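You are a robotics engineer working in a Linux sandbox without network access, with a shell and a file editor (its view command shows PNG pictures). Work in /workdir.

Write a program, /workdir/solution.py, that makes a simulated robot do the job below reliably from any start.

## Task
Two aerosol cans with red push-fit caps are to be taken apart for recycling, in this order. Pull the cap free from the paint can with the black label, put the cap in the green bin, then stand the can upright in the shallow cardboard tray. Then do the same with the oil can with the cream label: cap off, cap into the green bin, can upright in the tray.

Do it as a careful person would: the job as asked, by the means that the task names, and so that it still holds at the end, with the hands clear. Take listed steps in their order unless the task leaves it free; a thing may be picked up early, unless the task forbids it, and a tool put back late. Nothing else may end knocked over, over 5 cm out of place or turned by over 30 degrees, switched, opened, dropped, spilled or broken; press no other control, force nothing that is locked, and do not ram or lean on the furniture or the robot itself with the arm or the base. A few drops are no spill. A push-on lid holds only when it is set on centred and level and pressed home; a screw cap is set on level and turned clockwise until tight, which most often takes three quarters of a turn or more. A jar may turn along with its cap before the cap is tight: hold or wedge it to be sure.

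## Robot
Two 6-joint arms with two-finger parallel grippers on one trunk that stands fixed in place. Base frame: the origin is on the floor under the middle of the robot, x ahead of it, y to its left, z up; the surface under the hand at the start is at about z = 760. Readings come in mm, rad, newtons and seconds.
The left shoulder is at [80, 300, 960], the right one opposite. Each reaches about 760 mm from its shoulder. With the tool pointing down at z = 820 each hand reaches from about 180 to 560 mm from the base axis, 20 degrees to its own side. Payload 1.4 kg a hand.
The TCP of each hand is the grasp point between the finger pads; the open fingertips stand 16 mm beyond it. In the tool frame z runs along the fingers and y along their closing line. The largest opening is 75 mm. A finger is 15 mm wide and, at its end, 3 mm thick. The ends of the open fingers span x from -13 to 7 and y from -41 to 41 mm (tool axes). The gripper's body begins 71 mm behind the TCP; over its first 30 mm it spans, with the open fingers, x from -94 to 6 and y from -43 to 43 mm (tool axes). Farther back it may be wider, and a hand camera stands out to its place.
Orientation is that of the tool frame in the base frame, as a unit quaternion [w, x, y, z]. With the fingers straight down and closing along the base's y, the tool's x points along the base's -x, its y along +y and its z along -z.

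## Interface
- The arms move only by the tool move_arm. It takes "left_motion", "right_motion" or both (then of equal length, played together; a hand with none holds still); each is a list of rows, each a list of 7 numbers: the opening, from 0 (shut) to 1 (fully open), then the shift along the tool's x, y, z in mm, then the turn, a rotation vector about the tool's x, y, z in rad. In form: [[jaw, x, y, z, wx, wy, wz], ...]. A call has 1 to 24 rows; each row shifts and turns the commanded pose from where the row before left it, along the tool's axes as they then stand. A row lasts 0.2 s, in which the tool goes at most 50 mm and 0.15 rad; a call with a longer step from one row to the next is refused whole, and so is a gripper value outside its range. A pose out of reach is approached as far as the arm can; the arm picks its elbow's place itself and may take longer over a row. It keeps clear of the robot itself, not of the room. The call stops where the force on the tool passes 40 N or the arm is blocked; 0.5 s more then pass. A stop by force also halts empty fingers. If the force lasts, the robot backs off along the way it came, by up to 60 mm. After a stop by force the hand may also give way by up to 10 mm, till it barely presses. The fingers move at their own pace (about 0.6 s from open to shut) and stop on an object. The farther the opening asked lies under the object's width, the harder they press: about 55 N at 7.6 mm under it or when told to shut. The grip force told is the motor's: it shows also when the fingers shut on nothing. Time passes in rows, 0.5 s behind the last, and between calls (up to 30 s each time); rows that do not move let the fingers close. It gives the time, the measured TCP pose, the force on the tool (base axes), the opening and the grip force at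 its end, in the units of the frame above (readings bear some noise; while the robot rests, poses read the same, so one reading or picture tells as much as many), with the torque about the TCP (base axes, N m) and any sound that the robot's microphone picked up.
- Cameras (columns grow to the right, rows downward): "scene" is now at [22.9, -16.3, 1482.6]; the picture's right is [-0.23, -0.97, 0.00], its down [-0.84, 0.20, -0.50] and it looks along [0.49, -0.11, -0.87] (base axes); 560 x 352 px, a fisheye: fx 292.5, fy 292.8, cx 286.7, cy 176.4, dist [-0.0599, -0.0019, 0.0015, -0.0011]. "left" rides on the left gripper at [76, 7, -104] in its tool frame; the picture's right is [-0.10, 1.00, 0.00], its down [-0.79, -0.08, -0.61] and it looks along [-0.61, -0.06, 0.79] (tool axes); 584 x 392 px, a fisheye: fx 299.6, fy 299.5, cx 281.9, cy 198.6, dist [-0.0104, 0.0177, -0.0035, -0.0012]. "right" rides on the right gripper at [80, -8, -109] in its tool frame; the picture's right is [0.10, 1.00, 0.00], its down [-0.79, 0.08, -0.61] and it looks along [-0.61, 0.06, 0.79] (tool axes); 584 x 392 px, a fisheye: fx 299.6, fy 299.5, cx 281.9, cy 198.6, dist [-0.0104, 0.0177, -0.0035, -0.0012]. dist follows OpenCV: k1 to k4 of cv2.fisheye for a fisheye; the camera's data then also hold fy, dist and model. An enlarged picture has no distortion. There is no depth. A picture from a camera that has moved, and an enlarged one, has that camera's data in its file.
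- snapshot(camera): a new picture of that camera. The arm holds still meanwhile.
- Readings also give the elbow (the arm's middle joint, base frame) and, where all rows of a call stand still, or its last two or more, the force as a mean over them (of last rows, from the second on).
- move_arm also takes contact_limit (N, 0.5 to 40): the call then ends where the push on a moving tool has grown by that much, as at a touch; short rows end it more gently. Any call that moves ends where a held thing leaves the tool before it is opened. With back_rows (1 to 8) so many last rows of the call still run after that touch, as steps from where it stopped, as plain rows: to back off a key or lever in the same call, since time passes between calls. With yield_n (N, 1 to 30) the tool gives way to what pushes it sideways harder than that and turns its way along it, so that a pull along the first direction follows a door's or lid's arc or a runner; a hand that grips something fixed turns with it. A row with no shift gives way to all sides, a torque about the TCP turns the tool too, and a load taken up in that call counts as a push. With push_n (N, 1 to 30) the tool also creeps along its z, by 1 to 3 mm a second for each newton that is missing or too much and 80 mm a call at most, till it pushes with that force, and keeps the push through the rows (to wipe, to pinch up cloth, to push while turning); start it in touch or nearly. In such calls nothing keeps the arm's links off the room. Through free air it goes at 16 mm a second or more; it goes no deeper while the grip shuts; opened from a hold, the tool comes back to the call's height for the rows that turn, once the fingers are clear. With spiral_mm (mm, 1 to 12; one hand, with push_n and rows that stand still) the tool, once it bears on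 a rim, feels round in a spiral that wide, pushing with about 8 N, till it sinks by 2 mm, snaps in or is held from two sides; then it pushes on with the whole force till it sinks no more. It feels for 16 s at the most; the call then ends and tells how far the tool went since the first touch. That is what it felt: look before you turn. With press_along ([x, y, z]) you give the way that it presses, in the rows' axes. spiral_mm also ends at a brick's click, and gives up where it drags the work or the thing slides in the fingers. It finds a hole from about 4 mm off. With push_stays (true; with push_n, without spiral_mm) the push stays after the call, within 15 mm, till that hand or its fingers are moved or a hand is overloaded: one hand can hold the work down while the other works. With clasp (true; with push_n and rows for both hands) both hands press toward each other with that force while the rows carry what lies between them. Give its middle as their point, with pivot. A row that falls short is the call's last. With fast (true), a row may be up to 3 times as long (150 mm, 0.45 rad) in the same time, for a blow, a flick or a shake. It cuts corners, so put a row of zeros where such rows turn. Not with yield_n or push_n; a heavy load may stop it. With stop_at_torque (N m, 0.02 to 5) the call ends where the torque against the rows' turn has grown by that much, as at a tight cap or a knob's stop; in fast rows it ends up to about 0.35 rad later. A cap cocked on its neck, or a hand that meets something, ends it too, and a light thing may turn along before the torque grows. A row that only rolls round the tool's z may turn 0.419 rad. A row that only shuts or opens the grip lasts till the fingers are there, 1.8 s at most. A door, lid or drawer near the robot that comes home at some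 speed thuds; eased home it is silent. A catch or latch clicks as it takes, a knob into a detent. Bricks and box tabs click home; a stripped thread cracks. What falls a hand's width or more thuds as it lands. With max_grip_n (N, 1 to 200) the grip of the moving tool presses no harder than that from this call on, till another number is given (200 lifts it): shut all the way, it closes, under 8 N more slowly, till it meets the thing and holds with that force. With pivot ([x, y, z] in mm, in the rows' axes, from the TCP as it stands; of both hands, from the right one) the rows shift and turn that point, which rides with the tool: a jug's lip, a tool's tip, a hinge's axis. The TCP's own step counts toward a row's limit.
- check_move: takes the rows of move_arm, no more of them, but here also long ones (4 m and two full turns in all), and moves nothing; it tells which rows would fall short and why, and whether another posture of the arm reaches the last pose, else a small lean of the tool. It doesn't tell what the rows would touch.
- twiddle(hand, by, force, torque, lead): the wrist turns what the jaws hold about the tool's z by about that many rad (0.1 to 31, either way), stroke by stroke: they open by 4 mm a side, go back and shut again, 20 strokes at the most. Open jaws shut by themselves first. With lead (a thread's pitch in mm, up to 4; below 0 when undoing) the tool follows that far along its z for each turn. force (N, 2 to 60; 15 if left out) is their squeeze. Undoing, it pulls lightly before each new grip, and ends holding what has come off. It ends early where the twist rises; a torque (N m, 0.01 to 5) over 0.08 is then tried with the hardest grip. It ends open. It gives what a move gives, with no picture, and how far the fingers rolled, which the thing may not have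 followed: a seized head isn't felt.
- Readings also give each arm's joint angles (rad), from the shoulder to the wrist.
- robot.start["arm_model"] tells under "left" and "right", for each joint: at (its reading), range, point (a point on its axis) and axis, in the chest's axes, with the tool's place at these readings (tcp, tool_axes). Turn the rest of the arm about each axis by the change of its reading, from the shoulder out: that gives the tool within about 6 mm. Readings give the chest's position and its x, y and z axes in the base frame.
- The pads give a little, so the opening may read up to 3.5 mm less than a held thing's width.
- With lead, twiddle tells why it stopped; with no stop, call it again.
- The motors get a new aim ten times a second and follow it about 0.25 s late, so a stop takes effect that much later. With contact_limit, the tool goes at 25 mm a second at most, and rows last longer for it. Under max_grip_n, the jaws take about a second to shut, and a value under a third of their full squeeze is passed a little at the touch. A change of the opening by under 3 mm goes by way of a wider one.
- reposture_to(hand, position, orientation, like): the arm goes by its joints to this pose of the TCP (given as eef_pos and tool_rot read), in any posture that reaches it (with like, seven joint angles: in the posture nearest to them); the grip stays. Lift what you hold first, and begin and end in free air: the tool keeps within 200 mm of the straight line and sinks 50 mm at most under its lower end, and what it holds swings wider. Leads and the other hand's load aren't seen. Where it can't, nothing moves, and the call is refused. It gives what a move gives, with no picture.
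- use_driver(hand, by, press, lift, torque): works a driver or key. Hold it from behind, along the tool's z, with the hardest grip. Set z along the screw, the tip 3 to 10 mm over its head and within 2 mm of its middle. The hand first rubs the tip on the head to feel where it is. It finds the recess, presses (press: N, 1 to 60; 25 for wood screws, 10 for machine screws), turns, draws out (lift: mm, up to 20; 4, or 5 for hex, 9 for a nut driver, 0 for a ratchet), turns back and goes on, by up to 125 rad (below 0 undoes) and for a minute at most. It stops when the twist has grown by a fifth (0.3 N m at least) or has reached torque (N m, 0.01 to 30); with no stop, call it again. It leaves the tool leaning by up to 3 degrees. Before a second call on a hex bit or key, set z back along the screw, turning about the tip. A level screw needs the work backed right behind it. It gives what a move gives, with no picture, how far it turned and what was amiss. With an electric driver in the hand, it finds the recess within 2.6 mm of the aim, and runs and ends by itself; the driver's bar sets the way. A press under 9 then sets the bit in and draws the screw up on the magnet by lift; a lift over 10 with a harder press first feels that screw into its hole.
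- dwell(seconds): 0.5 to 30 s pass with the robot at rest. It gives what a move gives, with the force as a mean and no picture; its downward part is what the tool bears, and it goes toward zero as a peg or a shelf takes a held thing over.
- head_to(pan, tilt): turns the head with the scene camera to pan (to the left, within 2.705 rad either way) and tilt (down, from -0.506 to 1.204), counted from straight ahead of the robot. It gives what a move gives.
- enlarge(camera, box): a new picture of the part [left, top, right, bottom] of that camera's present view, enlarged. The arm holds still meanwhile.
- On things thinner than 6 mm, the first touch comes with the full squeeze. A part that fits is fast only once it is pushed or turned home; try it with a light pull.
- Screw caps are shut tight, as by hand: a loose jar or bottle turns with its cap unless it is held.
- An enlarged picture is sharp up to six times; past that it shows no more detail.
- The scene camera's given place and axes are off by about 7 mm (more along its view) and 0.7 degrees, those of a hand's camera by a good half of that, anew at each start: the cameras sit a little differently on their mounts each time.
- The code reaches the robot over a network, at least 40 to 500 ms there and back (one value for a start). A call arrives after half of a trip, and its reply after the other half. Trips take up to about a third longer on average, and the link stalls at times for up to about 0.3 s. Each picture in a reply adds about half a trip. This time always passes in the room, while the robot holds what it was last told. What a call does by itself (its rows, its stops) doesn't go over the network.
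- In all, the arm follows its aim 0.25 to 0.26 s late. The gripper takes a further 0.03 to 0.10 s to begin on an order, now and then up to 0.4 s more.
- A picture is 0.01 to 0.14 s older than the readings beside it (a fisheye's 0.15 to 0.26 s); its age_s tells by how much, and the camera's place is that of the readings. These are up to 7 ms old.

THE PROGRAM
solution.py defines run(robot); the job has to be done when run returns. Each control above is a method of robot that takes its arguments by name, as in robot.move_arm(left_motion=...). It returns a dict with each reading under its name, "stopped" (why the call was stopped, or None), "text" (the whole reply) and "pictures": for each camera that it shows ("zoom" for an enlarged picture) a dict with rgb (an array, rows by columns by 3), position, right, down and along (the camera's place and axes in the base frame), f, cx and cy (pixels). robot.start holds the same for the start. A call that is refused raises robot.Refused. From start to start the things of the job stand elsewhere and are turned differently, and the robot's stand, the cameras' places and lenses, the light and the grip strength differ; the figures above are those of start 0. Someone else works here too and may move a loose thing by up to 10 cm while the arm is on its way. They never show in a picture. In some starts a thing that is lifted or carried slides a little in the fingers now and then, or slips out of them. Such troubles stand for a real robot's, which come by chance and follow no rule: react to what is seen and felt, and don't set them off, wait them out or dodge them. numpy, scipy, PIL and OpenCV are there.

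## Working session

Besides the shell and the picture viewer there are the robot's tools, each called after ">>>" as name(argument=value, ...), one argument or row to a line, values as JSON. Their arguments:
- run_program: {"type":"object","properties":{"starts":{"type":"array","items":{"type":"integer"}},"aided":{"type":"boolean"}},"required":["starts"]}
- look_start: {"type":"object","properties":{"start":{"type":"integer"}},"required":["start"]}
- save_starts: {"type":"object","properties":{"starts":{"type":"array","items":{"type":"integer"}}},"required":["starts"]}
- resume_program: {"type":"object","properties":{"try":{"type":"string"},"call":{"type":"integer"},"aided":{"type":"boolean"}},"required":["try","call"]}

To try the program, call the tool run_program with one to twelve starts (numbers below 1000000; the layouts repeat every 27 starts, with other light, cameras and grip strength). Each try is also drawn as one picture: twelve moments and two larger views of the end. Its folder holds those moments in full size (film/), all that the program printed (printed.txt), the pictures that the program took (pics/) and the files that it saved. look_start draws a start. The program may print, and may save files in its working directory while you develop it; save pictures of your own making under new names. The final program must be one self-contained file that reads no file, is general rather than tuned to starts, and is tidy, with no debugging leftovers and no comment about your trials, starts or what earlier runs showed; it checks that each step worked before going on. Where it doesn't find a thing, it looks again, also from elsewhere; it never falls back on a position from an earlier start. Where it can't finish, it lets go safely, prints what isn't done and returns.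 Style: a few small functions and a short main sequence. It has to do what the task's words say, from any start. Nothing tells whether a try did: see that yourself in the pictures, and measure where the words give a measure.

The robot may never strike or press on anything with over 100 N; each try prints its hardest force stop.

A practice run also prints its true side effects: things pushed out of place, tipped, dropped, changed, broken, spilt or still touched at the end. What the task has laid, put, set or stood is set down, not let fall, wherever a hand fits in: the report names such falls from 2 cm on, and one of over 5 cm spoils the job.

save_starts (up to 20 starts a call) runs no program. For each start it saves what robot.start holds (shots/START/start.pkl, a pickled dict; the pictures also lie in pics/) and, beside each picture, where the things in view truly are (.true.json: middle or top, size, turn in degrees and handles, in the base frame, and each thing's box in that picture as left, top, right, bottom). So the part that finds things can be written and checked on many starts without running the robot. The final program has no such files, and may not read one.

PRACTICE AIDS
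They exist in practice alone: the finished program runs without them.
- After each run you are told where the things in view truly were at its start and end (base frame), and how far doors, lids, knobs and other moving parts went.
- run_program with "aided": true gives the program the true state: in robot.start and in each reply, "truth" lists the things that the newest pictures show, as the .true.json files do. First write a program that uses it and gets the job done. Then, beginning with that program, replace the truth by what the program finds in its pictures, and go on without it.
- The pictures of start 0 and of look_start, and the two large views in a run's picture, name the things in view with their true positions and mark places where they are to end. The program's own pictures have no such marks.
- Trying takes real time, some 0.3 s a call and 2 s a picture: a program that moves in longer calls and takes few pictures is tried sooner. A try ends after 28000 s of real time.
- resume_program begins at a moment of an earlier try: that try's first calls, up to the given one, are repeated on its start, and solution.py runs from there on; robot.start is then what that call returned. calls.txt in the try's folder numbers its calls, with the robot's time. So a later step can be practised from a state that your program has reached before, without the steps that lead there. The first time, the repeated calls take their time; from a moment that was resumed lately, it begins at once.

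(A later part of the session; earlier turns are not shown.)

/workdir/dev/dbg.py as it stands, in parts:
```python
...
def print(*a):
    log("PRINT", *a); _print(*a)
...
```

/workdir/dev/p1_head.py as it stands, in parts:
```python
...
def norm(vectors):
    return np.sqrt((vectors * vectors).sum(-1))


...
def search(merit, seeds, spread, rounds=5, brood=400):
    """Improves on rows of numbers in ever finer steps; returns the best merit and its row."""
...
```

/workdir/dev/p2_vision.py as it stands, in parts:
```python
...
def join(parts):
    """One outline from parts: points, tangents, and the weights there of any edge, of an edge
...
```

```bash
cd /workdir/dev; cat p5*.py p6*.py
```

```text
# ---------------------------------------------------------------- the robot

class Arm:
    """One arm: its readings, its commanded pose, and its load with the tool's pose on it."""

    def __init__(self, cell, hand):
        self.cell, self.hand = cell, hand
        self.jaw, self.load, self.grip = 1.0, None, None
        self.lens_shift, self.lens_score = np.zeros(3), 0.0
        self.read(cell.robot.start)
        self.command = self.tool

    def read(self, reply):
        axes = Rotation.from_quat(np.roll(reply[f"{self.hand}_tool_rot"], -1)).as_matrix()
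        self.tool = make_pose(np.array(reply[f"{self.hand}_eef_pos"]), axes)
        self.opening = reply[f"{self.hand}_opening"]
        if self.load:
            self.load.pose = self.tool @ inverse(self.grip)

    def load_points(self):
        return carry(inverse(self.grip), self.load.hull()) if self.load else None

    def solids(self):
        return [arm_balls(self.hand, posture_of(self.hand, self.tool))] + ([self.load.solid()] if self.load else [])

    def holds_foot(self):
        return self.grip is FOOT_GRIP

    def weight(self):
        return CAN_WEIGHT if self.load and self.load.kind != "cap" else 0.0

    def send(self, steps):
        """Runs steps of the commanded pose as the rows of one call."""
        rows = np.c_[np.full(len(steps), self.jaw), steps[:, :3, 3], Rotation.from_matrix(steps[:, :3, :3]).as_rotvec()]
        for step in steps:
            self.command = self.command @ step
        reply = self.cell.call("move_arm", **{f"{self.hand}_motion": rows.tolist()})
        if reply["stopped"] or "out of reach" in reply["text"]:
            self.command = braced(self.hand, self.tool, self.weight() / 2)
        if reply["stopped"]:
            raise Trouble(f"the {self.hand} arm stopped: {reply['stopped']}")

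    def steer(self, commands, pace=30.0):
        """Takes the commanded pose through poses, starting and ending gently; pace is mm a row."""
        poses = np.array([self.command, *commands])
        turns = Rotation.from_matrix(poses[:, :3, :3])
        rows = np.maximum(norm(np.diff(poses[:, :3, 3], axis=0)), 330 * (turns[:-1].inv() * turns[1:]).magnitude()) / pace
        marks = np.r_[0, np.cumsum(rows + 1e-6)]
        calls = int(marks[-1] / 14) + 1
        share = np.r_[np.linspace(0, 1, int(1.5 * marks[-1] / calls) + 3), 1, 1]
        for call in range(calls):
            at = np.minimum((call + share * share * (3 - 2 * share)) / calls, 1) * marks[-1]
            positions = np.stack([np.interp(at, marks, poses[:, i, 3]) for i in range(3)], -1)
            path = make_pose(positions, Slerp(marks, turns)(at).as_matrix())
            self.send(inverse(path[:-1]) @ path[1:])

    def glide(self, tools, pace=30.0):
        """Takes the tool through poses, allowing for the weight of its load."""
        self.steer(braced(self.hand, np.array(tools), self.weight()), pace)

    def travel(self, goal):
        if not self.load and norm((self.command - self.tool)[:3, 3]) > 14:
            self.command = self.tool  # an empty hand is where it is commanded to be
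        self.glide(plan_route(self.cell, self, goal)[1:], 34.0 if self.load else 46.0)

    def nudge(self, goal):
        """Takes the tool straight to a pose, with the command as far off it as it now has to be."""
        self.steer([make_pose(goal[:3, 3] + self.command[:3, 3] - self.tool[:3, 3],
                              self.command[:3, :3] @ self.tool[:3, :3].T @ goal[:3, :3])], 15.0)

    def settle(self, goal, within=(3, 1.2, 3)):
        """Nudges the tool till it is at a pose, within so much along its axes."""
        for _ in range(4):
            self.nudge(goal)
            if np.all(abs(inverse(goal) @ self.tool)[:3, 3] < within):
                return

    def take(self, thing, grip):
        """Shuts the fingers on a thing and checks the grip by its width."""
        self.jaw = 0.0
        self.send(shift(z=[0]))
        if self.opening < (42 if thing.kind == "cap" else 62):
            self.let_go()
            raise Trouble(f"the {self.hand} hand missed the {thing.name}")
        self.load, self.grip = thing, grip
        thing.pose = self.tool @ inverse(grip)

    def let_go(self):
        self.jaw, self.load, self.grip = 1.0, None, None
        self.send(shift(z=[0]))

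    def look(self):
        """A picture of the hand's camera, placed by the fingers in it, with the hand left out."""
        picture = self.cell.snapshot(self.hand)
        if self.jaw == 1 and self.lens_score < 0.7:
            score, _, numbers = fit(picture, "dark", finger_outline, lambda x, y, z: self.tool @ shift(-x, -y, -z),
                                    scatter(0, [3.5, 2.5, 4], 600), 1.5)
            if score > max(self.lens_score, 0.4):
                self.lens_shift, self.lens_score = numbers, score
        picture["position"] = picture["position"] + self.tool[:3, :3] @ self.lens_shift
        finger = np.vstack([FINGER_EDGE, [[7, 26, -64], [7, 0, -64]]]) + [0, self.opening / 2, 0]
        for side in (1, -1):
            hide(picture, carry(self.tool, finger * [1, side, 1]))
        hide(picture, carry(self.tool, vec(*grid([7, -60], np.linspace(-62, 62, 7), [-57, -100]))))
        return picture


class Cell:
    """The robot and all that it knows of its surroundings."""

    def __init__(self, robot):
        self.robot = robot
        self.arms = [Arm(self, hand) for hand in SIDE]
        self.bin = Box("green bin", (235, 150, 125), front=65, floor=4, green=True)
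        self.tray = Box("tray", (385, 385, 72), front=72, floor=7, green=False)
        self.jobs = [(Thing("paint can", "capped", 147, 199, True), Thing("paint can's cap", "cap", 46, 51, True)),
                     (Thing("oil can", "capped", 130, 176, False), Thing("oil can's cap", "cap", 41, 46, True))]
        self.table, self.scene_shift = None, np.zeros(3)

    def call(self, control, **arguments):
        """Uses a control that gives readings, and notices a load that is gone."""
        try:
            reply = getattr(self.robot, control)(**arguments)
        except self.robot.Refused as refusal:
            raise Trouble(f"{control} was refused: {refusal}") from refusal
        for arm in self.arms:
            arm.read(reply)
        for arm in self.arms:
            if arm.load and arm.opening < 35:
                thing, arm.load, arm.grip, arm.command = arm.load, None, None, arm.tool
                raise Trouble(f"the {thing.name} slipped out of the {arm.hand} hand")
        return reply

    def snapshot(self, camera, box=None):
        """A new picture, or an enlarged part of one."""
        reply = self.robot.enlarge(camera=camera, box=box) if box else self.robot.snapshot(camera=camera)
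        picture = dict(reply["pictures"]["zoom" if box else camera])
        picture.setdefault("fy", picture["f"])
        picture["position"] = np.array(picture["position"]) + (self.scene_shift if camera == "scene" else 0)
        picture["hidden"] = np.zeros(picture["rgb"].shape[:2], np.float32)
        return picture

    def other(self, arm):
        return self.arms[arm is self.arms[0]]

    def carriers(self, thing):
        return [arm for arm in self.arms if arm.load is thing]

    def loose_things(self):
        """The cans, and the caps that are off, unless a hand holds them."""
        things = [can for can, _ in self.jobs] + [cap for can, cap in self.jobs if can.kind == "bare"]
        return [thing for thing in things if not self.carriers(thing)]

    def at_home(self, thing):
        """Whether a cap is in the bin, or a bare can upright in the tray."""
        if thing.kind == "cap":
            return self.bin.depth(thing.middle()) > 0
        return thing.kind == "bare" and thing.upright() and self.tray.depth(thing.middle()) > 0

    def unfinished(self):
        return [(can, cap) for can, cap in self.jobs if not (can.done and cap.done)]

    def solids(self, *but):
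        """What stands on the table, but for some things and the insides of some boxes. While
        any of it is unseen, that is all of the room there."""
        things = [thing for thing in self.loose_things() if thing not in but]
        if any(thing.pose is None for thing in (self.bin, self.tray, *things)):
            return [Solid(shift(z=TABLE), (2000, 2000), 0, 200)]
        return [*self.bin.solids(self.bin in but), *self.tray.solids(self.tray in but), *[thing.solid() for thing in things]]

    def table_depth(self, points):
        """How far inside the table's edge points lie."""
        return -(points[..., :2] @ self.table[:, :2].T + self.table[:, 2]).max(-1)


# ---------------------------------------------------------------- looking

PARKED = np.array([1.55, 200, 270, 2.3, 0, 0])
SPREAD = np.array([1.85, 400, 250, 2.4, 0, 0])
REACHING = np.array([0.0, 380, 270, 2.1, 0, 0])
VIEWS = [(PARKED, 0.0), (SPREAD, 0.6), (SPREAD, -0.6), (REACHING, 0.7), (REACHING, -0.7)]
SEEN = {"capped": 0.42, "bare": 0.27, "cap": 0.45}
SEEN_IN_HAND = 0.27


def standing(x, y, yaw=0.0):
    return shift(x, y, TABLE) @ turn("z", yaw)


def find_box(cell, picture, box, points=()):
    """Finds a box near its last place, or else round any of these points. What was put into it
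    goes along."""
    colour, least = ("green", 0.55) if box.green else ("dark", 0.35)
    score = 0
    if box.pose is not None:
        seeds = scatter([*box.pose[:2, 3], np.arctan2(box.pose[1, 0], box.pose[0, 0])], [12, 12, 0.04])
        score, pose, _ = fit(picture, colour, box.outline, standing, seeds, 2.5)
    if score < least and len(points):
        fits = []
        for yaw in np.arange(0, 2 * np.pi if box.green else np.pi / 2, np.pi / 4 if box.green else np.pi / 16):
            count = 500 if box.green else 3000
            seeds = np.c_[points[rng.integers(len(points), size=count), :2], rng.normal(yaw, 0.2 if box.green else 0.06, count)]
            fits.append(fit(picture, colour, box.outline, standing, seeds, 4))
        score, pose, _ = best_fit(fits)
    if score >= least:
        for thing in cell.loose_things():
            if thing.done and box.depth(thing.middle()) > 0:
                thing.pose = shift(*(pose - box.pose)[:3, 3]) @ thing.pose
        box.pose = pose
    return score >= least


def find_boxes(cell, picture):
    """Finds the table's edge, the bin and the tray; tells whether all were there."""
    brown, green = patches(picture, "brown", 5000), patches(picture, "green", 300)
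    if not brown:
        return False
    if cell.table is None:
        cell.table = ConvexHull(on_level(picture, brown[0], TABLE)[:, :2]).equations
    table = vec(*grid(np.arange(0, 1200, 6), np.arange(-900, 900, 6)), TABLE)
    greens = np.vstack([np.zeros((0, 3)), *[on_level(picture, patch, TABLE + 70) for patch in green[:2]]])
    return all([find_box(cell, picture, cell.bin, greens[cell.table_depth(greens) > 0]),
                find_box(cell, picture, cell.tray, table[cell.table_depth(table) > 120])])


def label_fits(picture, thing, pose):
    """Whether the thing is red where it should be: one can is so under its rim, one at its foot."""
    eye = carry(inverse(pose), picture["position"][None])[0]
    angle, level = grid(np.arctan2(eye[1], eye[0]) + np.linspace(-0.8, 0.8, 7), [-4, 0, 4])
    points = carry(pose @ shift(z=[thing.rim - 12, 10]), vec(RADIUS * np.cos(angle), RADIUS * np.sin(angle), level))
    high, low = sample(tint(picture, "red"), project(picture, points)).mean(1) > 0.4
    return high == thing.banded and not (high and low and thing.kind != "cap")


def refit(picture, thing, pose, height, doubt):
    """Fits a thing near a pose, letting it lean about a point of its axis; returns score and pose."""
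    def place(x, y, z, about_x, about_y):
        return pose @ shift(x, y, z) @ tip(vec(0, 0, height), about_x, about_y)

    spread = doubt * np.array([1, 1, 0.75, 0.008, 0.008])
    return best_fit(fit(picture, "red", thing.outline, place, scatter(0, spread, 4000), blur + doubt / 8) for blur in (1, 2.5))[:2]


def confirmed(cell, picture, thing, pose):
    """Whether a thing shows at a pose also in an enlarged picture, and no other thing is there."""
    middle = carry(pose, vec([0], 0, thing.height / 2))
    if any(other is not thing and other.done and norm(other.middle() - middle[0]) < 50 for other in cell.loose_things()):
        return False
    corner = np.clip(project(picture, middle)[0] - 70, 0, np.array(picture["hidden"].shape[::-1]) - 140).astype(int)
    close = scene_picture(cell, [*corner.tolist(), *(corner + 140).tolist()])
    score, seen = refit(close, thing, pose, thing.height / 2, 4)
    return score > SEEN[thing.kind] and label_fits(close, thing, seen)


def find_thing(cell, picture, thing, anywhere):
    """Finds a thing as it last stood; with anywhere, also standing or lying at any red patch."""
    def lying(x, y, yaw):
        return shift(x, y, TABLE + RADIUS + 2) @ turn("z", yaw) @ turn("y", np.pi / 2) @ shift(z=-thing.rim / 2)

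    searches = []
    if thing.pose is not None:
        searches.append((standing, scatter(thing.pose[:2, 3], [40, 40] if anywhere else [10, 10], 600)))
    for patch in patches(picture, "red") if anywhere else []:
        red_at = 25 if thing.kind == "cap" else thing.rim if thing.banded or thing.kind == "capped" else 15
        upright, flat = on_level(picture, patch, TABLE + red_at), on_level(picture, patch, TABLE + RADIUS)
        if len(upright) and cell.table_depth(upright.mean(0)) > -40:
            searches.append((standing, scatter(upright.mean(0)[:2], [30, 30], 600)))
        if len(flat) and cell.table_depth(flat.mean(0)) > -40 and thing.pose is not None:
            searches.append((lying, scatter([*flat.mean(0)[:2], 0], [thing.rim / 3, thing.rim / 3, 3], 4000)))
    fits = sorted((fit(picture, "red", thing.outline, *found, 2.5) for found in searches), key=lambda found: -found[0])
    for score, pose, _ in fits[:4]:
        if score > 0.7 * SEEN[thing.kind] and confirmed(cell, picture, thing, pose):
            thing.pose = pose
            thing.done = cell.at_home(thing)
            hide(picture, carry(pose, thing.hull()))
            return True
    return False


def scene_picture(cell, box=None):
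    """A picture of the scene camera, with the arms and their loads left out."""
    picture = cell.snapshot("scene", box)
    for arm in cell.arms:
        posture = posture_of(arm.hand, arm.tool)
        balls, shoulder = arm_balls(arm.hand, posture), pivots(arm.hand, posture)[2]
        centres = np.vstack([balls.centres, carry(shoulder, vec(0, 0, np.linspace(0, UPPER_ARM, 6)))])
        for centre, radius in zip(centres, np.r_[balls.radii + 8, [54] * 6]):
            hide(picture, centre + radius * aim(*grid(np.arange(12) * np.pi / 6, np.linspace(-1.3, 1.3, 6)))[:, :3, 2])
        if arm.load:
            hide(picture, carry(arm.load.pose, arm.load.hull()), rim=6)
    return picture


def look_round(cell, pan=0.0):
    cell.call("head_to", pan=pan, tilt=0.9)
    cell.call("dwell", seconds=0.5)
    return scene_picture(cell)


def park(arm, posture=PARKED):
    goal = tool_at(arm.hand, posture * [SIDE[arm.hand], 1, 1, 1, 1, 1])
    if norm(goal[:3, 3] - arm.tool[:3, 3]) > 30:
        arm.travel(goal)


def survey(cell):
    """Finds the boxes and the loose things, from as many views as it takes. While there is work
    left, an arm may hide a can that stands in the tray."""
    missing, boxes_seen = [thing for thing in cell.loose_things() if not (thing.kind == "cap" and thing.done)], False
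    for posture, pan in VIEWS:
        for arm in cell.arms:
            if not arm.load:
                park(arm, posture)
        picture = look_round(cell, pan)
        boxes_seen = boxes_seen or find_boxes(cell, picture)
        if cell.table is None:
            continue
        for anywhere in (False, True):
            for thing in cell.loose_things():
                if thing not in missing:
                    hide(picture, carry(thing.pose, thing.hull()))
                elif find_thing(cell, picture, thing, anywhere):
                    missing.remove(thing)
        if boxes_seen and all(thing.done and cell.unfinished() for thing in missing):
            return
    raise Trouble("can't find the " + " or the ".join([thing.name for thing in missing] or ["bin or the tray"]))


def sight(arm, thing, pose, grip, doubt):
    """The pose of a thing that should be near a pose, as the hand's camera sees it."""
    score, seen = refit(arm.look(), thing, pose, grip[2, 3], doubt)
    if score < (SEEN_IN_HAND if arm.cell.carriers(thing) else SEEN[thing.kind]):
        raise Trouble(f"the {thing.name} is not where it was")
    return seen


def sight_bin(cell, arm):
    """Places the bin, and with it the scene camera, as a hand over it sees it."""
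    def place(end, x, y, z, yaw, about_x, about_y):
        return tip(arm.tool[:3, 3], about_x, about_y) @ shift(x, y, z) @ cell.bin.pose @ turn("z", end + yaw)

    picture, seeds = arm.look(), scatter(0, [12, 12, 6, 0.04, 0.03, 0.03], 4000)
    hide(picture, carry(arm.load.pose, arm.load.hull()), rim=6)
    score, _, numbers = best_fit(fit(picture, "green", cell.bin.outline, partial(place, end), seeds, 6) for end in (0, np.pi))
    if score < 0.45 or norm(numbers[:2]) > 45:
        raise Trouble("the bin is not where it was")
    cell.scene_shift[:2] += numbers[:2]
    for thing in (cell.tray, *cell.loose_things()):
        thing.pose = shift(*numbers[:2]) @ thing.pose
    return shift(*numbers[:3]) @ cell.bin.pose @ turn("z", numbers[3])


def sight_cap(cell, arm, cap):
    """Finds a cap in the bin as the red there that no other cap accounts for."""
    picture = arm.look()
    points = on_level(picture, (tint(picture, "red") > 0.5) & (picture["hidden"] == 0), TABLE + 35)
    points = points[cell.bin.depth(points) > 0]
    for _, each in cell.jobs:
        points = points[norm(points - each.middle()) > 45] if each.done else points
    if len(points) < 300:
        raise Trouble(f"the {cap.name} does not show in the bin")
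    return standing(*np.median(points, 0)[:2])
```

```bash
cd /workdir/dev; cat p7*.py; cat dbg.py; cat c7.py; cat sub.py; cat mk.sh mkx.sh
```

```text
# ---------------------------------------------------------------- the steps

def grasp(arm, thing, tool, grip):
    """Comes up to a thing, corrects the aim by the hand's camera and takes hold."""
    pose = tool @ inverse(grip)
    arm.travel(tool @ shift(z=-STAND_OFF))
    pose = sight(arm, thing, pose, grip, doubt=16)
    for _ in range(3):
        arm.settle(pose @ grip @ shift(z=-45), within=(5, 2, 5))
        pose = sight(arm, thing, pose, grip, doubt=4)
        if np.all(abs(inverse(arm.tool) @ pose @ grip)[:2, 3] < [10, 5]):
            break
    arm.settle(pose @ grip @ shift(z=-22), within=(5, 1.2, 5))
    arm.settle(pose @ grip)
    arm.take(thing, grip)


def bin_ease(cell, arm):
    """How well an arm reaches into the bin, from 0 to 1."""
    cap = cell.jobs[0][1]
    return np.clip(plan_bin(cell, arm, replace(cap), shift(z=cap.height / 2) @ aim(0, 0.7))[1] / 0.25, 0, 1)


def tray_ease(cell, arm, can):
    """For each way to grip a bare can, how well an arm then reaches into the tray, from 0 to 1."""
    return np.clip(plan_tray(cell, arm, can, grips(replace(can, kind="bare")))[1] / 0.6, 0, 1)


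def onward_ease(cell, arm, thing):
    """How well an arm can do all that is still to be done with a thing."""
    if thing.kind == "bare":
        return tray_ease(cell, arm, thing)[:, None]
    return bin_ease(cell, arm) + (0.5 * tray_ease(cell, arm, thing).max() if thing.kind == "capped" else 0)


def pick_up(cell, thing, arms):
    """Lifts a thing with the free hand that suits it and its goal best."""
    ways, plans = grips(thing), []
    for arm in arms:
        tools, eases = reach(arm, thing.pose, ways, cell.solids(thing, cell.tray))
        if not arm.load and eases.max() > 0:
            near = 1 - norm(thing.middle() - MOUNT[arm.hand][:3, 3]) / 1000
            merits = (eases > 0) * (6 * np.minimum(eases, 0.3) + eases + near + 2 * onward_ease(cell, arm, thing))
            best = best_index(merits)
            plans.append((merits[best], arm, tools[best], ways[best[0]]))
    if not plans:
        raise Trouble(f"no free hand can grip the {thing.name}")
    _, arm, tool, grip = max(plans, key=lambda plan: plan[0])
    make_room(cell, arm, tool @ shift(z=[0, -STAND_OFF]))
    grasp(arm, thing, tool, grip)
    arm.glide([shift(z=OVER_TABLE) @ arm.tool], 20.0)
    return arm


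def join_hands(cell, carrier, ways):
    """Brings the carrier's load to the other hand, which grips it in the first way that it can."""
    taker = cell.other(carrier)
    for way in ways:
        merit, held, taken = plan_meeting(cell, carrier, way)
        if merit > 0:
            park(taker)
            carrier.travel(held)
            return grasp(taker, carrier.load, carrier.tool @ inverse(held) @ taken, way)
    raise Trouble(f"the hands can't meet at the {carrier.load.name}")


def pull_cap(cell, can, cap):
    """Pulls the cap along the can's axis, and rocks it more and more till it comes."""
    holder, puller = sorted(cell.arms, key=lambda arm: arm.grip[2, 3])
    neck, start = holder.tool @ inverse(holder.grip) @ shift(z=can.rim), puller.tool
    apart, pulling = norm((puller.tool - holder.tool)[:3, 3]), braced(puller.hand, start, PULL)
    for step in range(10):
        rock = turn("x", 0.035 * step * (-1) ** step)
        puller.steer([neck @ shift(z=30 + 4 * step) @ rock @ inverse(neck) @ pulling], 15.0)
        if norm((puller.tool - holder.tool)[:3, 3]) > apart + 30:
            puller.load, puller.grip = cap, shift(z=cap.height - can.height) @ puller.grip
            cap.pose = puller.tool @ inverse(puller.grip)
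            can.kind, can.height = "bare", can.rim + 32
            return puller.glide([shift(z=85) @ start])
    raise Trouble(f"the {can.name}'s cap does not come off")


def hand_over(cell, giver):
    """The other hand takes a bare can by its top, and the giver lets go of its foot."""
    can, taker = giver.load, cell.other(giver)
    if not taker.load:
        join_hands(cell, giver, grips(can)[np.argsort(-tray_ease(cell, taker, can), kind="stable")])
    level = giver.tool
    taker.glide([taker.tool])
    giver.steer([level])
    giver.let_go()
    giver.glide([giver.tool @ shift(z=-40), level @ shift(z=-STAND_OFF)])
    return taker


def set_down(arm, goal):
    """Lowers the load toward a tool pose till something bears it, and lets go."""
    heights = [np.inf, arm.tool[2, 3] - goal[2, 3]]
    for _ in range(20):
        arm.nudge(shift(z=heights[-1] - np.clip(heights[-1] - 15, 7, 30)) @ goal)
        heights.append(arm.tool[2, 3] - goal[2, 3])
        pressing = arm.tool[2, 3] - arm.command[2, 3]
        if pressing > (3 if heights[-3] - heights[-1] < 5 else 15) or heights[-1] < -30:
            break
    if not -30 < heights[-1] < 22:
        raise Trouble(f"the {arm.load.name} did not come to rest where it should")
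    arm.steer([shift(z=-3) @ arm.tool])
    arm.let_go()


def stand(arm, goal):
    """Stands the load down from above a tool pose and draws the hand back."""
    set_down(arm, goal)
    arm.glide([arm.tool @ shift(z=-STAND_OFF)])


def make_room(cell, arm, tools):
    """Gets the other arm out of the way of these tool poses."""
    other, balls = cell.other(arm), arm_balls(arm.hand, posture_of(arm.hand, tools))
    if other.load:
        other.travel(plan_aside(cell, other, Balls(balls.centres.reshape(-1, 3), np.tile(balls.radii, len(tools)))))
    else:
        park(other)


def put_aside(cell, arm, taker):
    """Stands the arm's load on the table, where the taker can reach it."""
    goal = plan_relay(cell, arm, taker)
    make_room(cell, arm, shift(z=[0, OVER_TABLE]) @ goal)
    arm.travel(shift(z=OVER_TABLE) @ goal)
    stand(arm, goal)


def empty_hands(cell):
    """Stands whatever the hands hold on the table."""
    for arm in cell.arms:
        if arm.load and not arm.holds_foot() and len(cell.carriers(arm.load)) < 2:
            put_aside(cell, arm, cell.other(arm) if arm.load.kind == "cap" else arm)
    for arm in cell.arms:
        if arm.holds_foot():
            put_aside(cell, hand_over(cell, arm), cell.other(arm))


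def relay(cell, arm, taker):
    """Passes the arm's load to the taker by way of the table."""
    thing = arm.load
    put_aside(cell, arm, taker)
    empty_hands(cell)
    pick_up(cell, thing, [taker])


def put_in_bin(cell, arm, goal):
    """Sets the held cap on the bin's floor and checks that it is there."""
    cap = arm.load
    make_room(cell, arm, shift(z=[0, OVER_BIN, OVER_BIN + 50]) @ goal)
    arm.travel(shift(z=OVER_BIN) @ goal)
    seen = sight_bin(cell, arm)
    goal = seen @ inverse(cell.bin.pose) @ goal
    cell.bin.pose = shift(z=TABLE - seen[2, 3]) @ seen
    arm.settle(shift(z=OVER_BIN) @ goal, within=(6, 3, 6))
    set_down(arm, goal)
    arm.nudge(shift(z=OVER_BIN) @ goal)
    cap.pose, cap.done = sight_cap(cell, arm, cap), True


def uncap(cell, can, cap):
    """Takes the cap off, after passing the can on if only the other hand reaches the bin."""
    arm = (cell.carriers(can) or [pick_up(cell, can, cell.arms)])[0]
    other = cell.other(arm)
    if not other.load and not arm.holds_foot():
        if arm.grip[2, 3] < can.rim:
            return relay(cell, arm, arm)
        if bin_ease(cell, arm) < 0.3 and bin_ease(cell, other) > 0.5:
            return relay(cell, arm, other)
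    if not other.load:
        join_hands(cell, arm, grips(can) if arm.holds_foot() else [FOOT_GRIP])
    return pull_cap(cell, can, cap)


def bin_cap(cell, cap):
    if not cell.carriers(cap):
        if not any(bin_ease(cell, arm) > 0.3 for arm in cell.arms if not arm.load):
            empty_hands(cell)
        pick_up(cell, cap, cell.arms)
    arm, = cell.carriers(cap)
    goal, easy = plan_bin(cell, arm, cap, arm.grip)
    if easy > 0:
        put_in_bin(cell, arm, goal)
    else:
        relay(cell, arm, cell.other(arm))


def stand_in_tray(cell, can):
    arms = cell.carriers(can) or [pick_up(cell, can, cell.arms)]
    arm = min(arms, key=lambda each: each.grip[2, 3])
    if arm.holds_foot():
        arm = hand_over(cell, arm)
    park(cell.other(arm))
    (goal,), (easy,) = plan_tray(cell, arm, can, arm.grip[None])
    if easy < 0.25 * tray_ease(cell, cell.other(arm), can).max():
        relay(cell, arm, cell.other(arm))
    elif easy > 0:
        arm.travel(shift(z=OVER_TRAY) @ goal)
        planned = cell.tray.pose
        if not find_box(cell, look_round(cell), cell.tray) or norm((cell.tray.pose - planned)[:3, 3]) > 12:
            raise Trouble("the tray is not where it was")
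        stand(arm, goal)
        can.done = True
    else:
        relay(cell, arm, arm)


def recycle(cell, can, cap):
    """Takes one can through its steps, from wherever it has got to."""
    for _ in range(10):
        if can.kind == "capped":
            uncap(cell, can, cap)
        elif not cap.done:
            bin_cap(cell, cap)
        elif not can.done:
            stand_in_tray(cell, can)


def withdraw(cell, arm):
    """Draws a hand up or back, whichever way is clearest; an empty one opens first."""
    if arm.jaw < 1 and not arm.load:
        arm.let_go()
    ups, backs, leans = grid([0, 50, 110], [0, 50, 100], [0, -0.2, -0.4])
    shares = np.linspace(0.25, 1, 4)[:, None]
    tools = shift(z=shares * ups) @ arm.tool @ shift(z=-shares * backs) @ turn("y", shares ** 2 * leans)
    postures = posture_of(arm.hand, tools)
    gaps = clearance(arm.hand, postures, [*cell.solids(cell.bin, cell.tray), *cell.other(arm).solids()], arm.load_points())
    gaps[-1] = clearance(arm.hand, postures[-1], [*cell.solids(), *cell.other(arm).solids()], arm.load_points())
    merits = np.minimum(gaps, 40).mean(0) - (ups + backs) / 50 + 30 * leans + 300 * np.minimum(slack(postures).min(0), 0)
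    arm.glide(tools[:, merits.argmax()])


def take_stock(cell):
    """Draws the hands back, unless both hold the same can, and looks at the scene anew."""
    cell.call("dwell", seconds=1.0)
    for arm in cell.arms:
        if not arm.load or len(cell.carriers(arm.load)) < 2:
            withdraw(cell, arm)
    survey(cell)


def give_up(cell):
    for _ in range(3):
        try:
            empty_hands(cell)
        except Trouble as trouble:
            print(trouble)
    undone = [f"the {thing.name} is not in the {box.name}" for job in cell.jobs
              for thing, box in zip(job, (cell.tray, cell.bin)) if not thing.done]
    print("Not done:", ", ".join(undone) or "the cans could not be checked in the tray")


def run(robot):
    cell = Cell(robot)
    for _ in range(12):
        try:
            take_stock(cell)
            if not cell.unfinished():
                return print("Both caps are in the bin and both cans stand in the tray.")
            recycle(cell, *cell.unfinished()[0])
        except Trouble as trouble:
            print(trouble)
    return give_up(cell)


# ================================================================ debugging only
import pickle, time, traceback
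np.set_printoptions(precision=1, suppress=True, linewidth=200)
_out, _fits, _state = open("out.txt", "w"), [], {}
def log(*a):
    _print(f"{_state.get('clock', 0):6.1f}", *a, file=_out, flush=True)
def _short(a):
    if isinstance(a, Arm): return a.hand
    if isinstance(a, (Thing, Box)): return a.name
    if isinstance(a, np.ndarray) and a.shape == (4, 4): return f"{a[:3, 3].round()}p{np.degrees(np.arcsin(np.clip(-a[2, 2], -1, 1))):.0f}"
    return ""
def _wrap(name):
    inner = globals()[name]
    def outer(*a, **k):
        log(name, *filter(None, map(_short, a)))
        return inner(*a, **k)
    globals()[name] = outer
for _name in "survey grasp pull_cap hand_over set_down put_aside put_in_bin stand withdraw".split(): _wrap(_name)
_call = Cell.call
def _logged_call(self, control, **k):
    robot = self.robot
    class Spy:
        Refused = robot.Refused
        def __getattr__(s, n):
            def f(**kk):
                r = getattr(robot, n)(**kk); _state["clock"] = r["clock"]; _state["reply"] = r; return r
            return f
    self.robot = Spy()
    try:
        return _call(self, control, **k)
    finally:
        self.robot = robot
        r = _state["reply"]
        extra = [l for l in r["text"].split("\n") if l.strip() and not l.startswith(("left", "right", "chest", "head", "clock", "stops so far", "picture")) or "out of reach" in l]
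        for arm in self.arms:
            rows = k.get(arm.hand + "_motion")
            if rows:
                rot = np.degrees(Rotation.from_matrix(arm.command[:3, :3] @ arm.tool[:3, :3].T).as_rotvec())
                log("   mv", arm.hand[0], len(rows), arm.tool[:3, 3], "off", (arm.command - arm.tool)[:3, 3], rot, "F", np.array(r[arm.hand + "_force"]).round(), "op", arm.opening)
        if extra: log("   TEXT", extra)
Cell.call = _logged_call
_snapshot = Cell.snapshot
def _logged_snapshot(self, camera, box=None):
    robot = self.robot
    class Spy:
        def snapshot(s, **k):
            r = robot.snapshot(**k); _state["truth"] = r.get("truth"); return r
        def enlarge(s, **k): return robot.enlarge(**k)
    self.robot = Spy()
    try: picture = _snapshot(self, camera, box)
    finally: self.robot = robot
    picture.update(truth=_state["truth"], camera="zoom" if box else camera, clock=_state.get("clock"), tools={a.hand: a.tool for a in self.arms}, fits=[])
    _fits.append(picture)
    return picture
Cell.snapshot = _logged_snapshot
_fit = fit
def fit(picture, colour, outline, place, seeds, blur):
    score, pose, numbers = _fit(picture, colour, outline, place, seeds, blur)
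    who = getattr(outline, "__self__", None)
    name = f"{who.name}/{getattr(who, 'kind', '')}" if who else "fingers"
    o = outline(picture["position"], pose[None])
    picture["fits"].append(dict(name=name, score=score, pose=pose, numbers=numbers, hidden=picture["hidden"] > 0, start=place(*seeds.mean(0)[:, None])[0],
                                uv=project(picture, o[0])[0][abs(o[2][0]).sum(-1) > 0]))
    if picture["camera"] != "scene" or score > 0.15:
        log("  fit", len(_fits) - 1, picture["camera"], name, f"{score:.2f}", np.where(abs(seeds.std(0)) < 1, np.degrees(numbers), numbers))
    return score, pose, numbers
_print = print
def print(*a):
    log("PRINT", *a); _print(*a)
_run = run
def run(robot):
    t0 = time.process_time()
    try: _run(robot)
    except Exception: log(traceback.format_exc()); _print("CRASH", traceback.format_exc()[-100:])
    finally:
        for p in _fits:
            p["jpg"] = cv2.imencode(".jpg", p.pop("rgb"), [1, 96, cv2.IMWRITE_JPEG_SAMPLING_FACTOR, 0x111111])[1]
            p["hidden"] = np.packbits(p["hidden"] > 0)
            for f in p["fits"]: f["hidden"] = np.packbits(f["hidden"])
        pickle.dump(_fits, open("log.pkl", "wb")); log("cpu", time.process_time() - t0)
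from ds import *
def local(op):
    x,z,t,r=FINGER.T; y=op/2+t-r
    return np.vstack([vec(x,y,z),vec(x,-y,z),PALM[:,:3]]),np.r_[r,r,PALM[:,3]]
def gap(A,B):
    a,ra=local(65); b,rb=local(75)
    return (Balls(carry(A,a),ra).gap(carry(B,b))-rb).min()
print('skew      0   15  30  45  60')
for foot,deep,top in((42,6,24),(30,4,19)):
  for pitch in(45,35,25,15):
    print(foot,top,pitch,[int(gap(shift(x=deep,z=foot)@aim(0,0),turn('z',np.pi+np.radians(s))@shift(z=130-top)@aim(0,np.radians(pitch))@shift(z=4))) for s in(0,15,30,45,60)])
for run in '021_start7 021_start24 021_start9 021_start6 021_start3 021_start5 021_start14 021_start2 021_start4 021_start12'.split():
    L=load(run); last=None
    for p in L:
        if p['camera'] in SIDE and p['fits'] and p['fits'][-1]['name']=='oil can/bare' and p['fits'][-1]['pose'][2,3]>800:
            o='left' if p['camera']=='right' else 'right'; H=inverse(p['fits'][-1]['pose'])@p['tools'][o]; T=inverse(p['fits'][-1]['pose'])@p['tools'][p['camera']]
            t=[t for t in p['truth'] if 'oil' in t['name']]
            sk=np.degrees(np.arctan2(H[1,2],H[0,2])-np.arctan2(T[1,2],T[0,2]))%360-180
            last=f"{run} skew {sk:.0f} holder in seen can {H[:3,3]} pitch {np.degrees(np.arcsin(-H[2,2])):.0f} taker pitch {np.degrees(np.arcsin(-T[2,2])):.0f}"
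            if t: last+=f" true height {p['tools'][o][2,3]-(t[0]['centre'][2]-81):.0f} tilt {t[0]['tilt']}"
    print(last)
def sub(f,a,b):
    s=open(f).read(); assert s.count(a)>=1,(f,a); open(f,'w').write(s.replace(a,b))
def between(f,a,b,new):
    s=open(f).read(); i=s.index(a); j=s.index(b,i) if b else len(s); open(f,'w').write(s[:i]+new+s[j:])
#!/bin/bash
# ./mk.sh [extra debug parts]
cd /workdir/dev; cat p[1-7]_*.py "$@" > ../solution.py; python -c "import ast;ast.parse(open('../solution.py').read())"; wc -l ../solution.py
python - $1 $2 <<'P'
import sys
s=open(sys.argv[1]).read().replace('    MODE\n',open(sys.argv[2]).read()); open('/tmp/x.py','w').write(s)
P
./mk.sh dbg.py /tmp/x.py
```

```bash
cd /workdir/dev; cat > /tmp/off.py <<'E'
import re,glob,numpy as np
vals=[]
for f in sorted(glob.glob('/workdir/runs/02[01]_start*/out.txt')):
    ing=False; m=0; hand=None
    for l in open(f):
        w=l.split()
        if len(w)<2: continue
        if w[1]=='grasp': ing=True; hand=w[2][0]; cur=[]; name=' '.join(w[2:5]); t=w[0]; continue
        if ing and w[1]=='mv' and w[2]==hand:
            op=float(w[-1]); off=np.array(re.search(r'off \[(.*?)\]',l).group(1).split(),float)
            if op<70: ing=False; vals.append((max(cur[-4:]),f.split('/')[-2],t,name,np.round(cur[-6:]))); continue
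            cur.append(np.linalg.norm(off))
        if ing and w[1] in('PRINT',): ing=False
for v in sorted(vals,key=lambda v:-v[0])[:22]: print(v)
print(len(vals),np.percentile([v[0] for v in vals],[50,75,90]))
E
python /tmp/off.py
```

```text
(np.float64(62.776667640135216), '021_start6', '343.0', 'left oil can', array([21., 25., 36., 46., 55., 63.]))
(np.float64(34.19561375381352), '021_start7', '314.1', 'left oil can', array([14., 17., 24., 29., 32., 34.]))
(np.float64(32.773922560474816), '021_start14', '337.1', 'left oil can', array([15., 17., 22., 27., 31., 33.]))
(np.float64(25.249950495000977), '021_start24', '344.2', 'left oil can', array([11., 17., 20., 23., 25., 25.]))
(np.float64(23.90397456491284), '021_start9', '346.5', 'left oil can', array([14., 17., 20., 22., 23., 24.]))
(np.float64(21.14946807841748), '020_start16', '238.0', 'left oil can', array([11., 11., 21., 11.,  8., 11.]))
(np.float64(17.908936316822395), '021_start4', '362.0', 'left oil can', array([ 4.,  3.,  8., 11., 15., 18.]))
(np.float64(16.838942959699104), '020_start1', '446.7', 'right oil can', array([ 9.,  4., 14., 16., 17., 16.]))
(np.float64(16.48059464946578), '021_start11', '260.8', 'right oil can', array([29., 21., 16., 12.,  1.,  1.]))
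(np.float64(16.289260265586034), '021_start3', '53.3', 'left paint can', array([11., 11.,  7.,  6.,  7., 16.]))
(np.float64(15.355455056754261), '021_start10', '258.2', 'left oil can', array([32., 22., 15., 12.,  1.,  1.]))
(np.float64(12.934063553268942), '021_start6', '132.7', 'right paint can', array([ 4.,  4.,  3.,  6., 13., 10.]))
(np.float64(12.15154311188501), '021_start9', '256.0', 'right oil can', array([ 4.,  7., 11., 12.,  8., 10.]))
(np.float64(12.003749414245535), '021_start4', '59.5', 'left paint can', array([ 4.,  2.,  7., 12.,  5.,  5.]))
(np.float64(11.871815362445629), '020_start1', '370.7', 'left oil can', array([ 5.,  8., 12.,  3.,  3.,  4.]))
(np.float64(10.66770828247567), '020_start16', '355.4', 'left oil can', array([ 8.,  4.,  5.,  7.,  9., 11.]))
(np.float64(9.114274518577988), '021_start2', '393.6', 'right oil can', array([10., 12.,  6.,  8.,  9.,  9.]))
(np.float64(8.792610533851708), '020_start1', '241.2', 'left oil can', array([2., 3., 6., 9., 5., 3.]))
(np.float64(8.527602242131136), '020_start0', '132.7', 'right paint can', array([5., 2., 6., 9., 5., 5.]))
(np.float64(8.452810183601663), '021_start7', '235.8', 'right oil can', array([5., 9., 8., 8., 6., 3.]))
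(np.float64(8.14616474176652), '021_start6', '251.8', 'right oil can', array([4., 5., 8., 4., 5., 5.]))
(np.float64(8.031189202104505), '020_start1', '278.8', 'right oil can', array([19., 12.,  8.,  6.,  2.,  2.]))
109 [ 5.89406481  7.25741001 13.41834185]
```

```bash
cd /workdir/runs; awk '$1>=258 && $1<=290' 021_start11/out.txt | cut -c1-260
```

```text
 260.8    mv l 16 [ 417.4  -43.5 1057.7] off [ 3.8 -5.4 26.6] [-3.4 -3.8 -0.6] F [ 5. -3.  0.] op 64.1
 260.8 grasp right oil can [418. -36. 947.]p0 [ 6.  0. 42.]p-0
 266.2    mv r 19 [ 325.8 -400.  1037.5] off [ 0.4  1.4 -1.4] [ 0.  -0.   0.8] F [-1. -0.  1.] op 75.1
 270.6    mv r 19 [ 397.8 -140.6  947.6] off [-0.2  1.4  0.3] [-0.4 -0.7  0.7] F [-3. -0.  2.] op 75.1
 270.6   fit 17 right fingers 0.63 [ 5.5 -4.7 -1.7]
 270.6   fit 17 right oil can/capped 0.52 [27.2 20.2 -4.   6.1 -6.3]
 270.6   fit 17 right oil can/capped 0.52 [28.3 20.3 -3.5  6.1 -6.8]
 274.0    mv r 13 [394.5 -75.6 944.5] off [ 0.1 28.8 -5.3] [ 3.3  1.2 -0. ] F [-2. -2.  1.] op 75.1
 274.0    TEXT ['right hand out of reach, approached as far as the arm can: row 8 (row 8: joint 4 at its end (1 is at the shoulder); short by 11.0 mm and 0.035 rad)']
 275.1    mv r 6 [395.8 -68.4 943.9] off [-1.  20.1 -5.1] [ 3.3  1.4 -0.6] F [-2. -1.  2.] op 75.1
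 275.1    TEXT ['right hand out of reach, approached as far as the arm can: row 2 (row 2: joint 4 at its end (1 is at the shoulder); short by 7.0 mm and 0.035 rad)']
 276.1    mv r 6 [395.7 -64.1 943.4] off [-0.9 15.8 -4.6] [ 3.3  0.8 -0.3] F [-2. -1.  0.] op 75.1
 276.1    TEXT ['right hand out of reach, approached as far as the arm can: row 2 (row 2: joint 4 at its end (1 is at the shoulder); short by 5.0 mm and 0.017 rad)']
 277.1    mv r 5 [396.7 -59.5 943.6] off [-1.9 11.2 -4.8] [ 2.8  0.4 -0. ] F [-2. -0.  1.] op 75.1
 277.1    TEXT ['right hand out of reach, approached as far as the arm can: row 2 (row 2: joint 4 at its end (1 is at the shoulder); short by 8.0 mm and 0.035 rad)']
 277.1   fit 18 right fingers 0.74 [ 5.5 -4.7 -1.7]
 277.1   fit 18 right oil can/capped 0.48 [-7.1 -1.4  1.8 -0.8  2.2]
 277.1   fit 18 right oil can/capped 0.48 [-7.2 -1.4  1.8 -0.8  2.1]
 280.1    mv r 6 [398.6 -32.9 943.4] off [ 0.9 -0.5 -0.5] [-0.  -0.4 -0.3] F [-2. -2.  1.] op 75.1
 281.9    mv r 6 [404.4 -12.4 945. ] off [ 0.5 -0.1 -1. ] [ 0.  -0.3 -0.1] F [-2. -1.  2.] op 75.1
 283.5    mv r 1 [404.2 -12.2 945.1] off [ 0.7 -0.3 -1.1] [ 0.  -0.3 -0.4] F [-1. -2.  2.] op 63.8
 283.5 pull_cap oil can oil can's cap
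 285.9    mv l 9 [ 429.2  -55.4 1132.2] off [ 1.2 -1.3  2.8] [-0.2 -0.1  0.2] F [-2.  3. -3.] op 64.1
 285.9    TEXT ['heard: pop']
 287.7    mv l 6 [ 414.9  -42.4 1144.6] off [ 1.7 -1.1 -1.7] [0.3 0.3 0. ] F [-4.  3. -6.] op 64.1
 287.7 put_in_bin left [371. 104. 798.]p69
```

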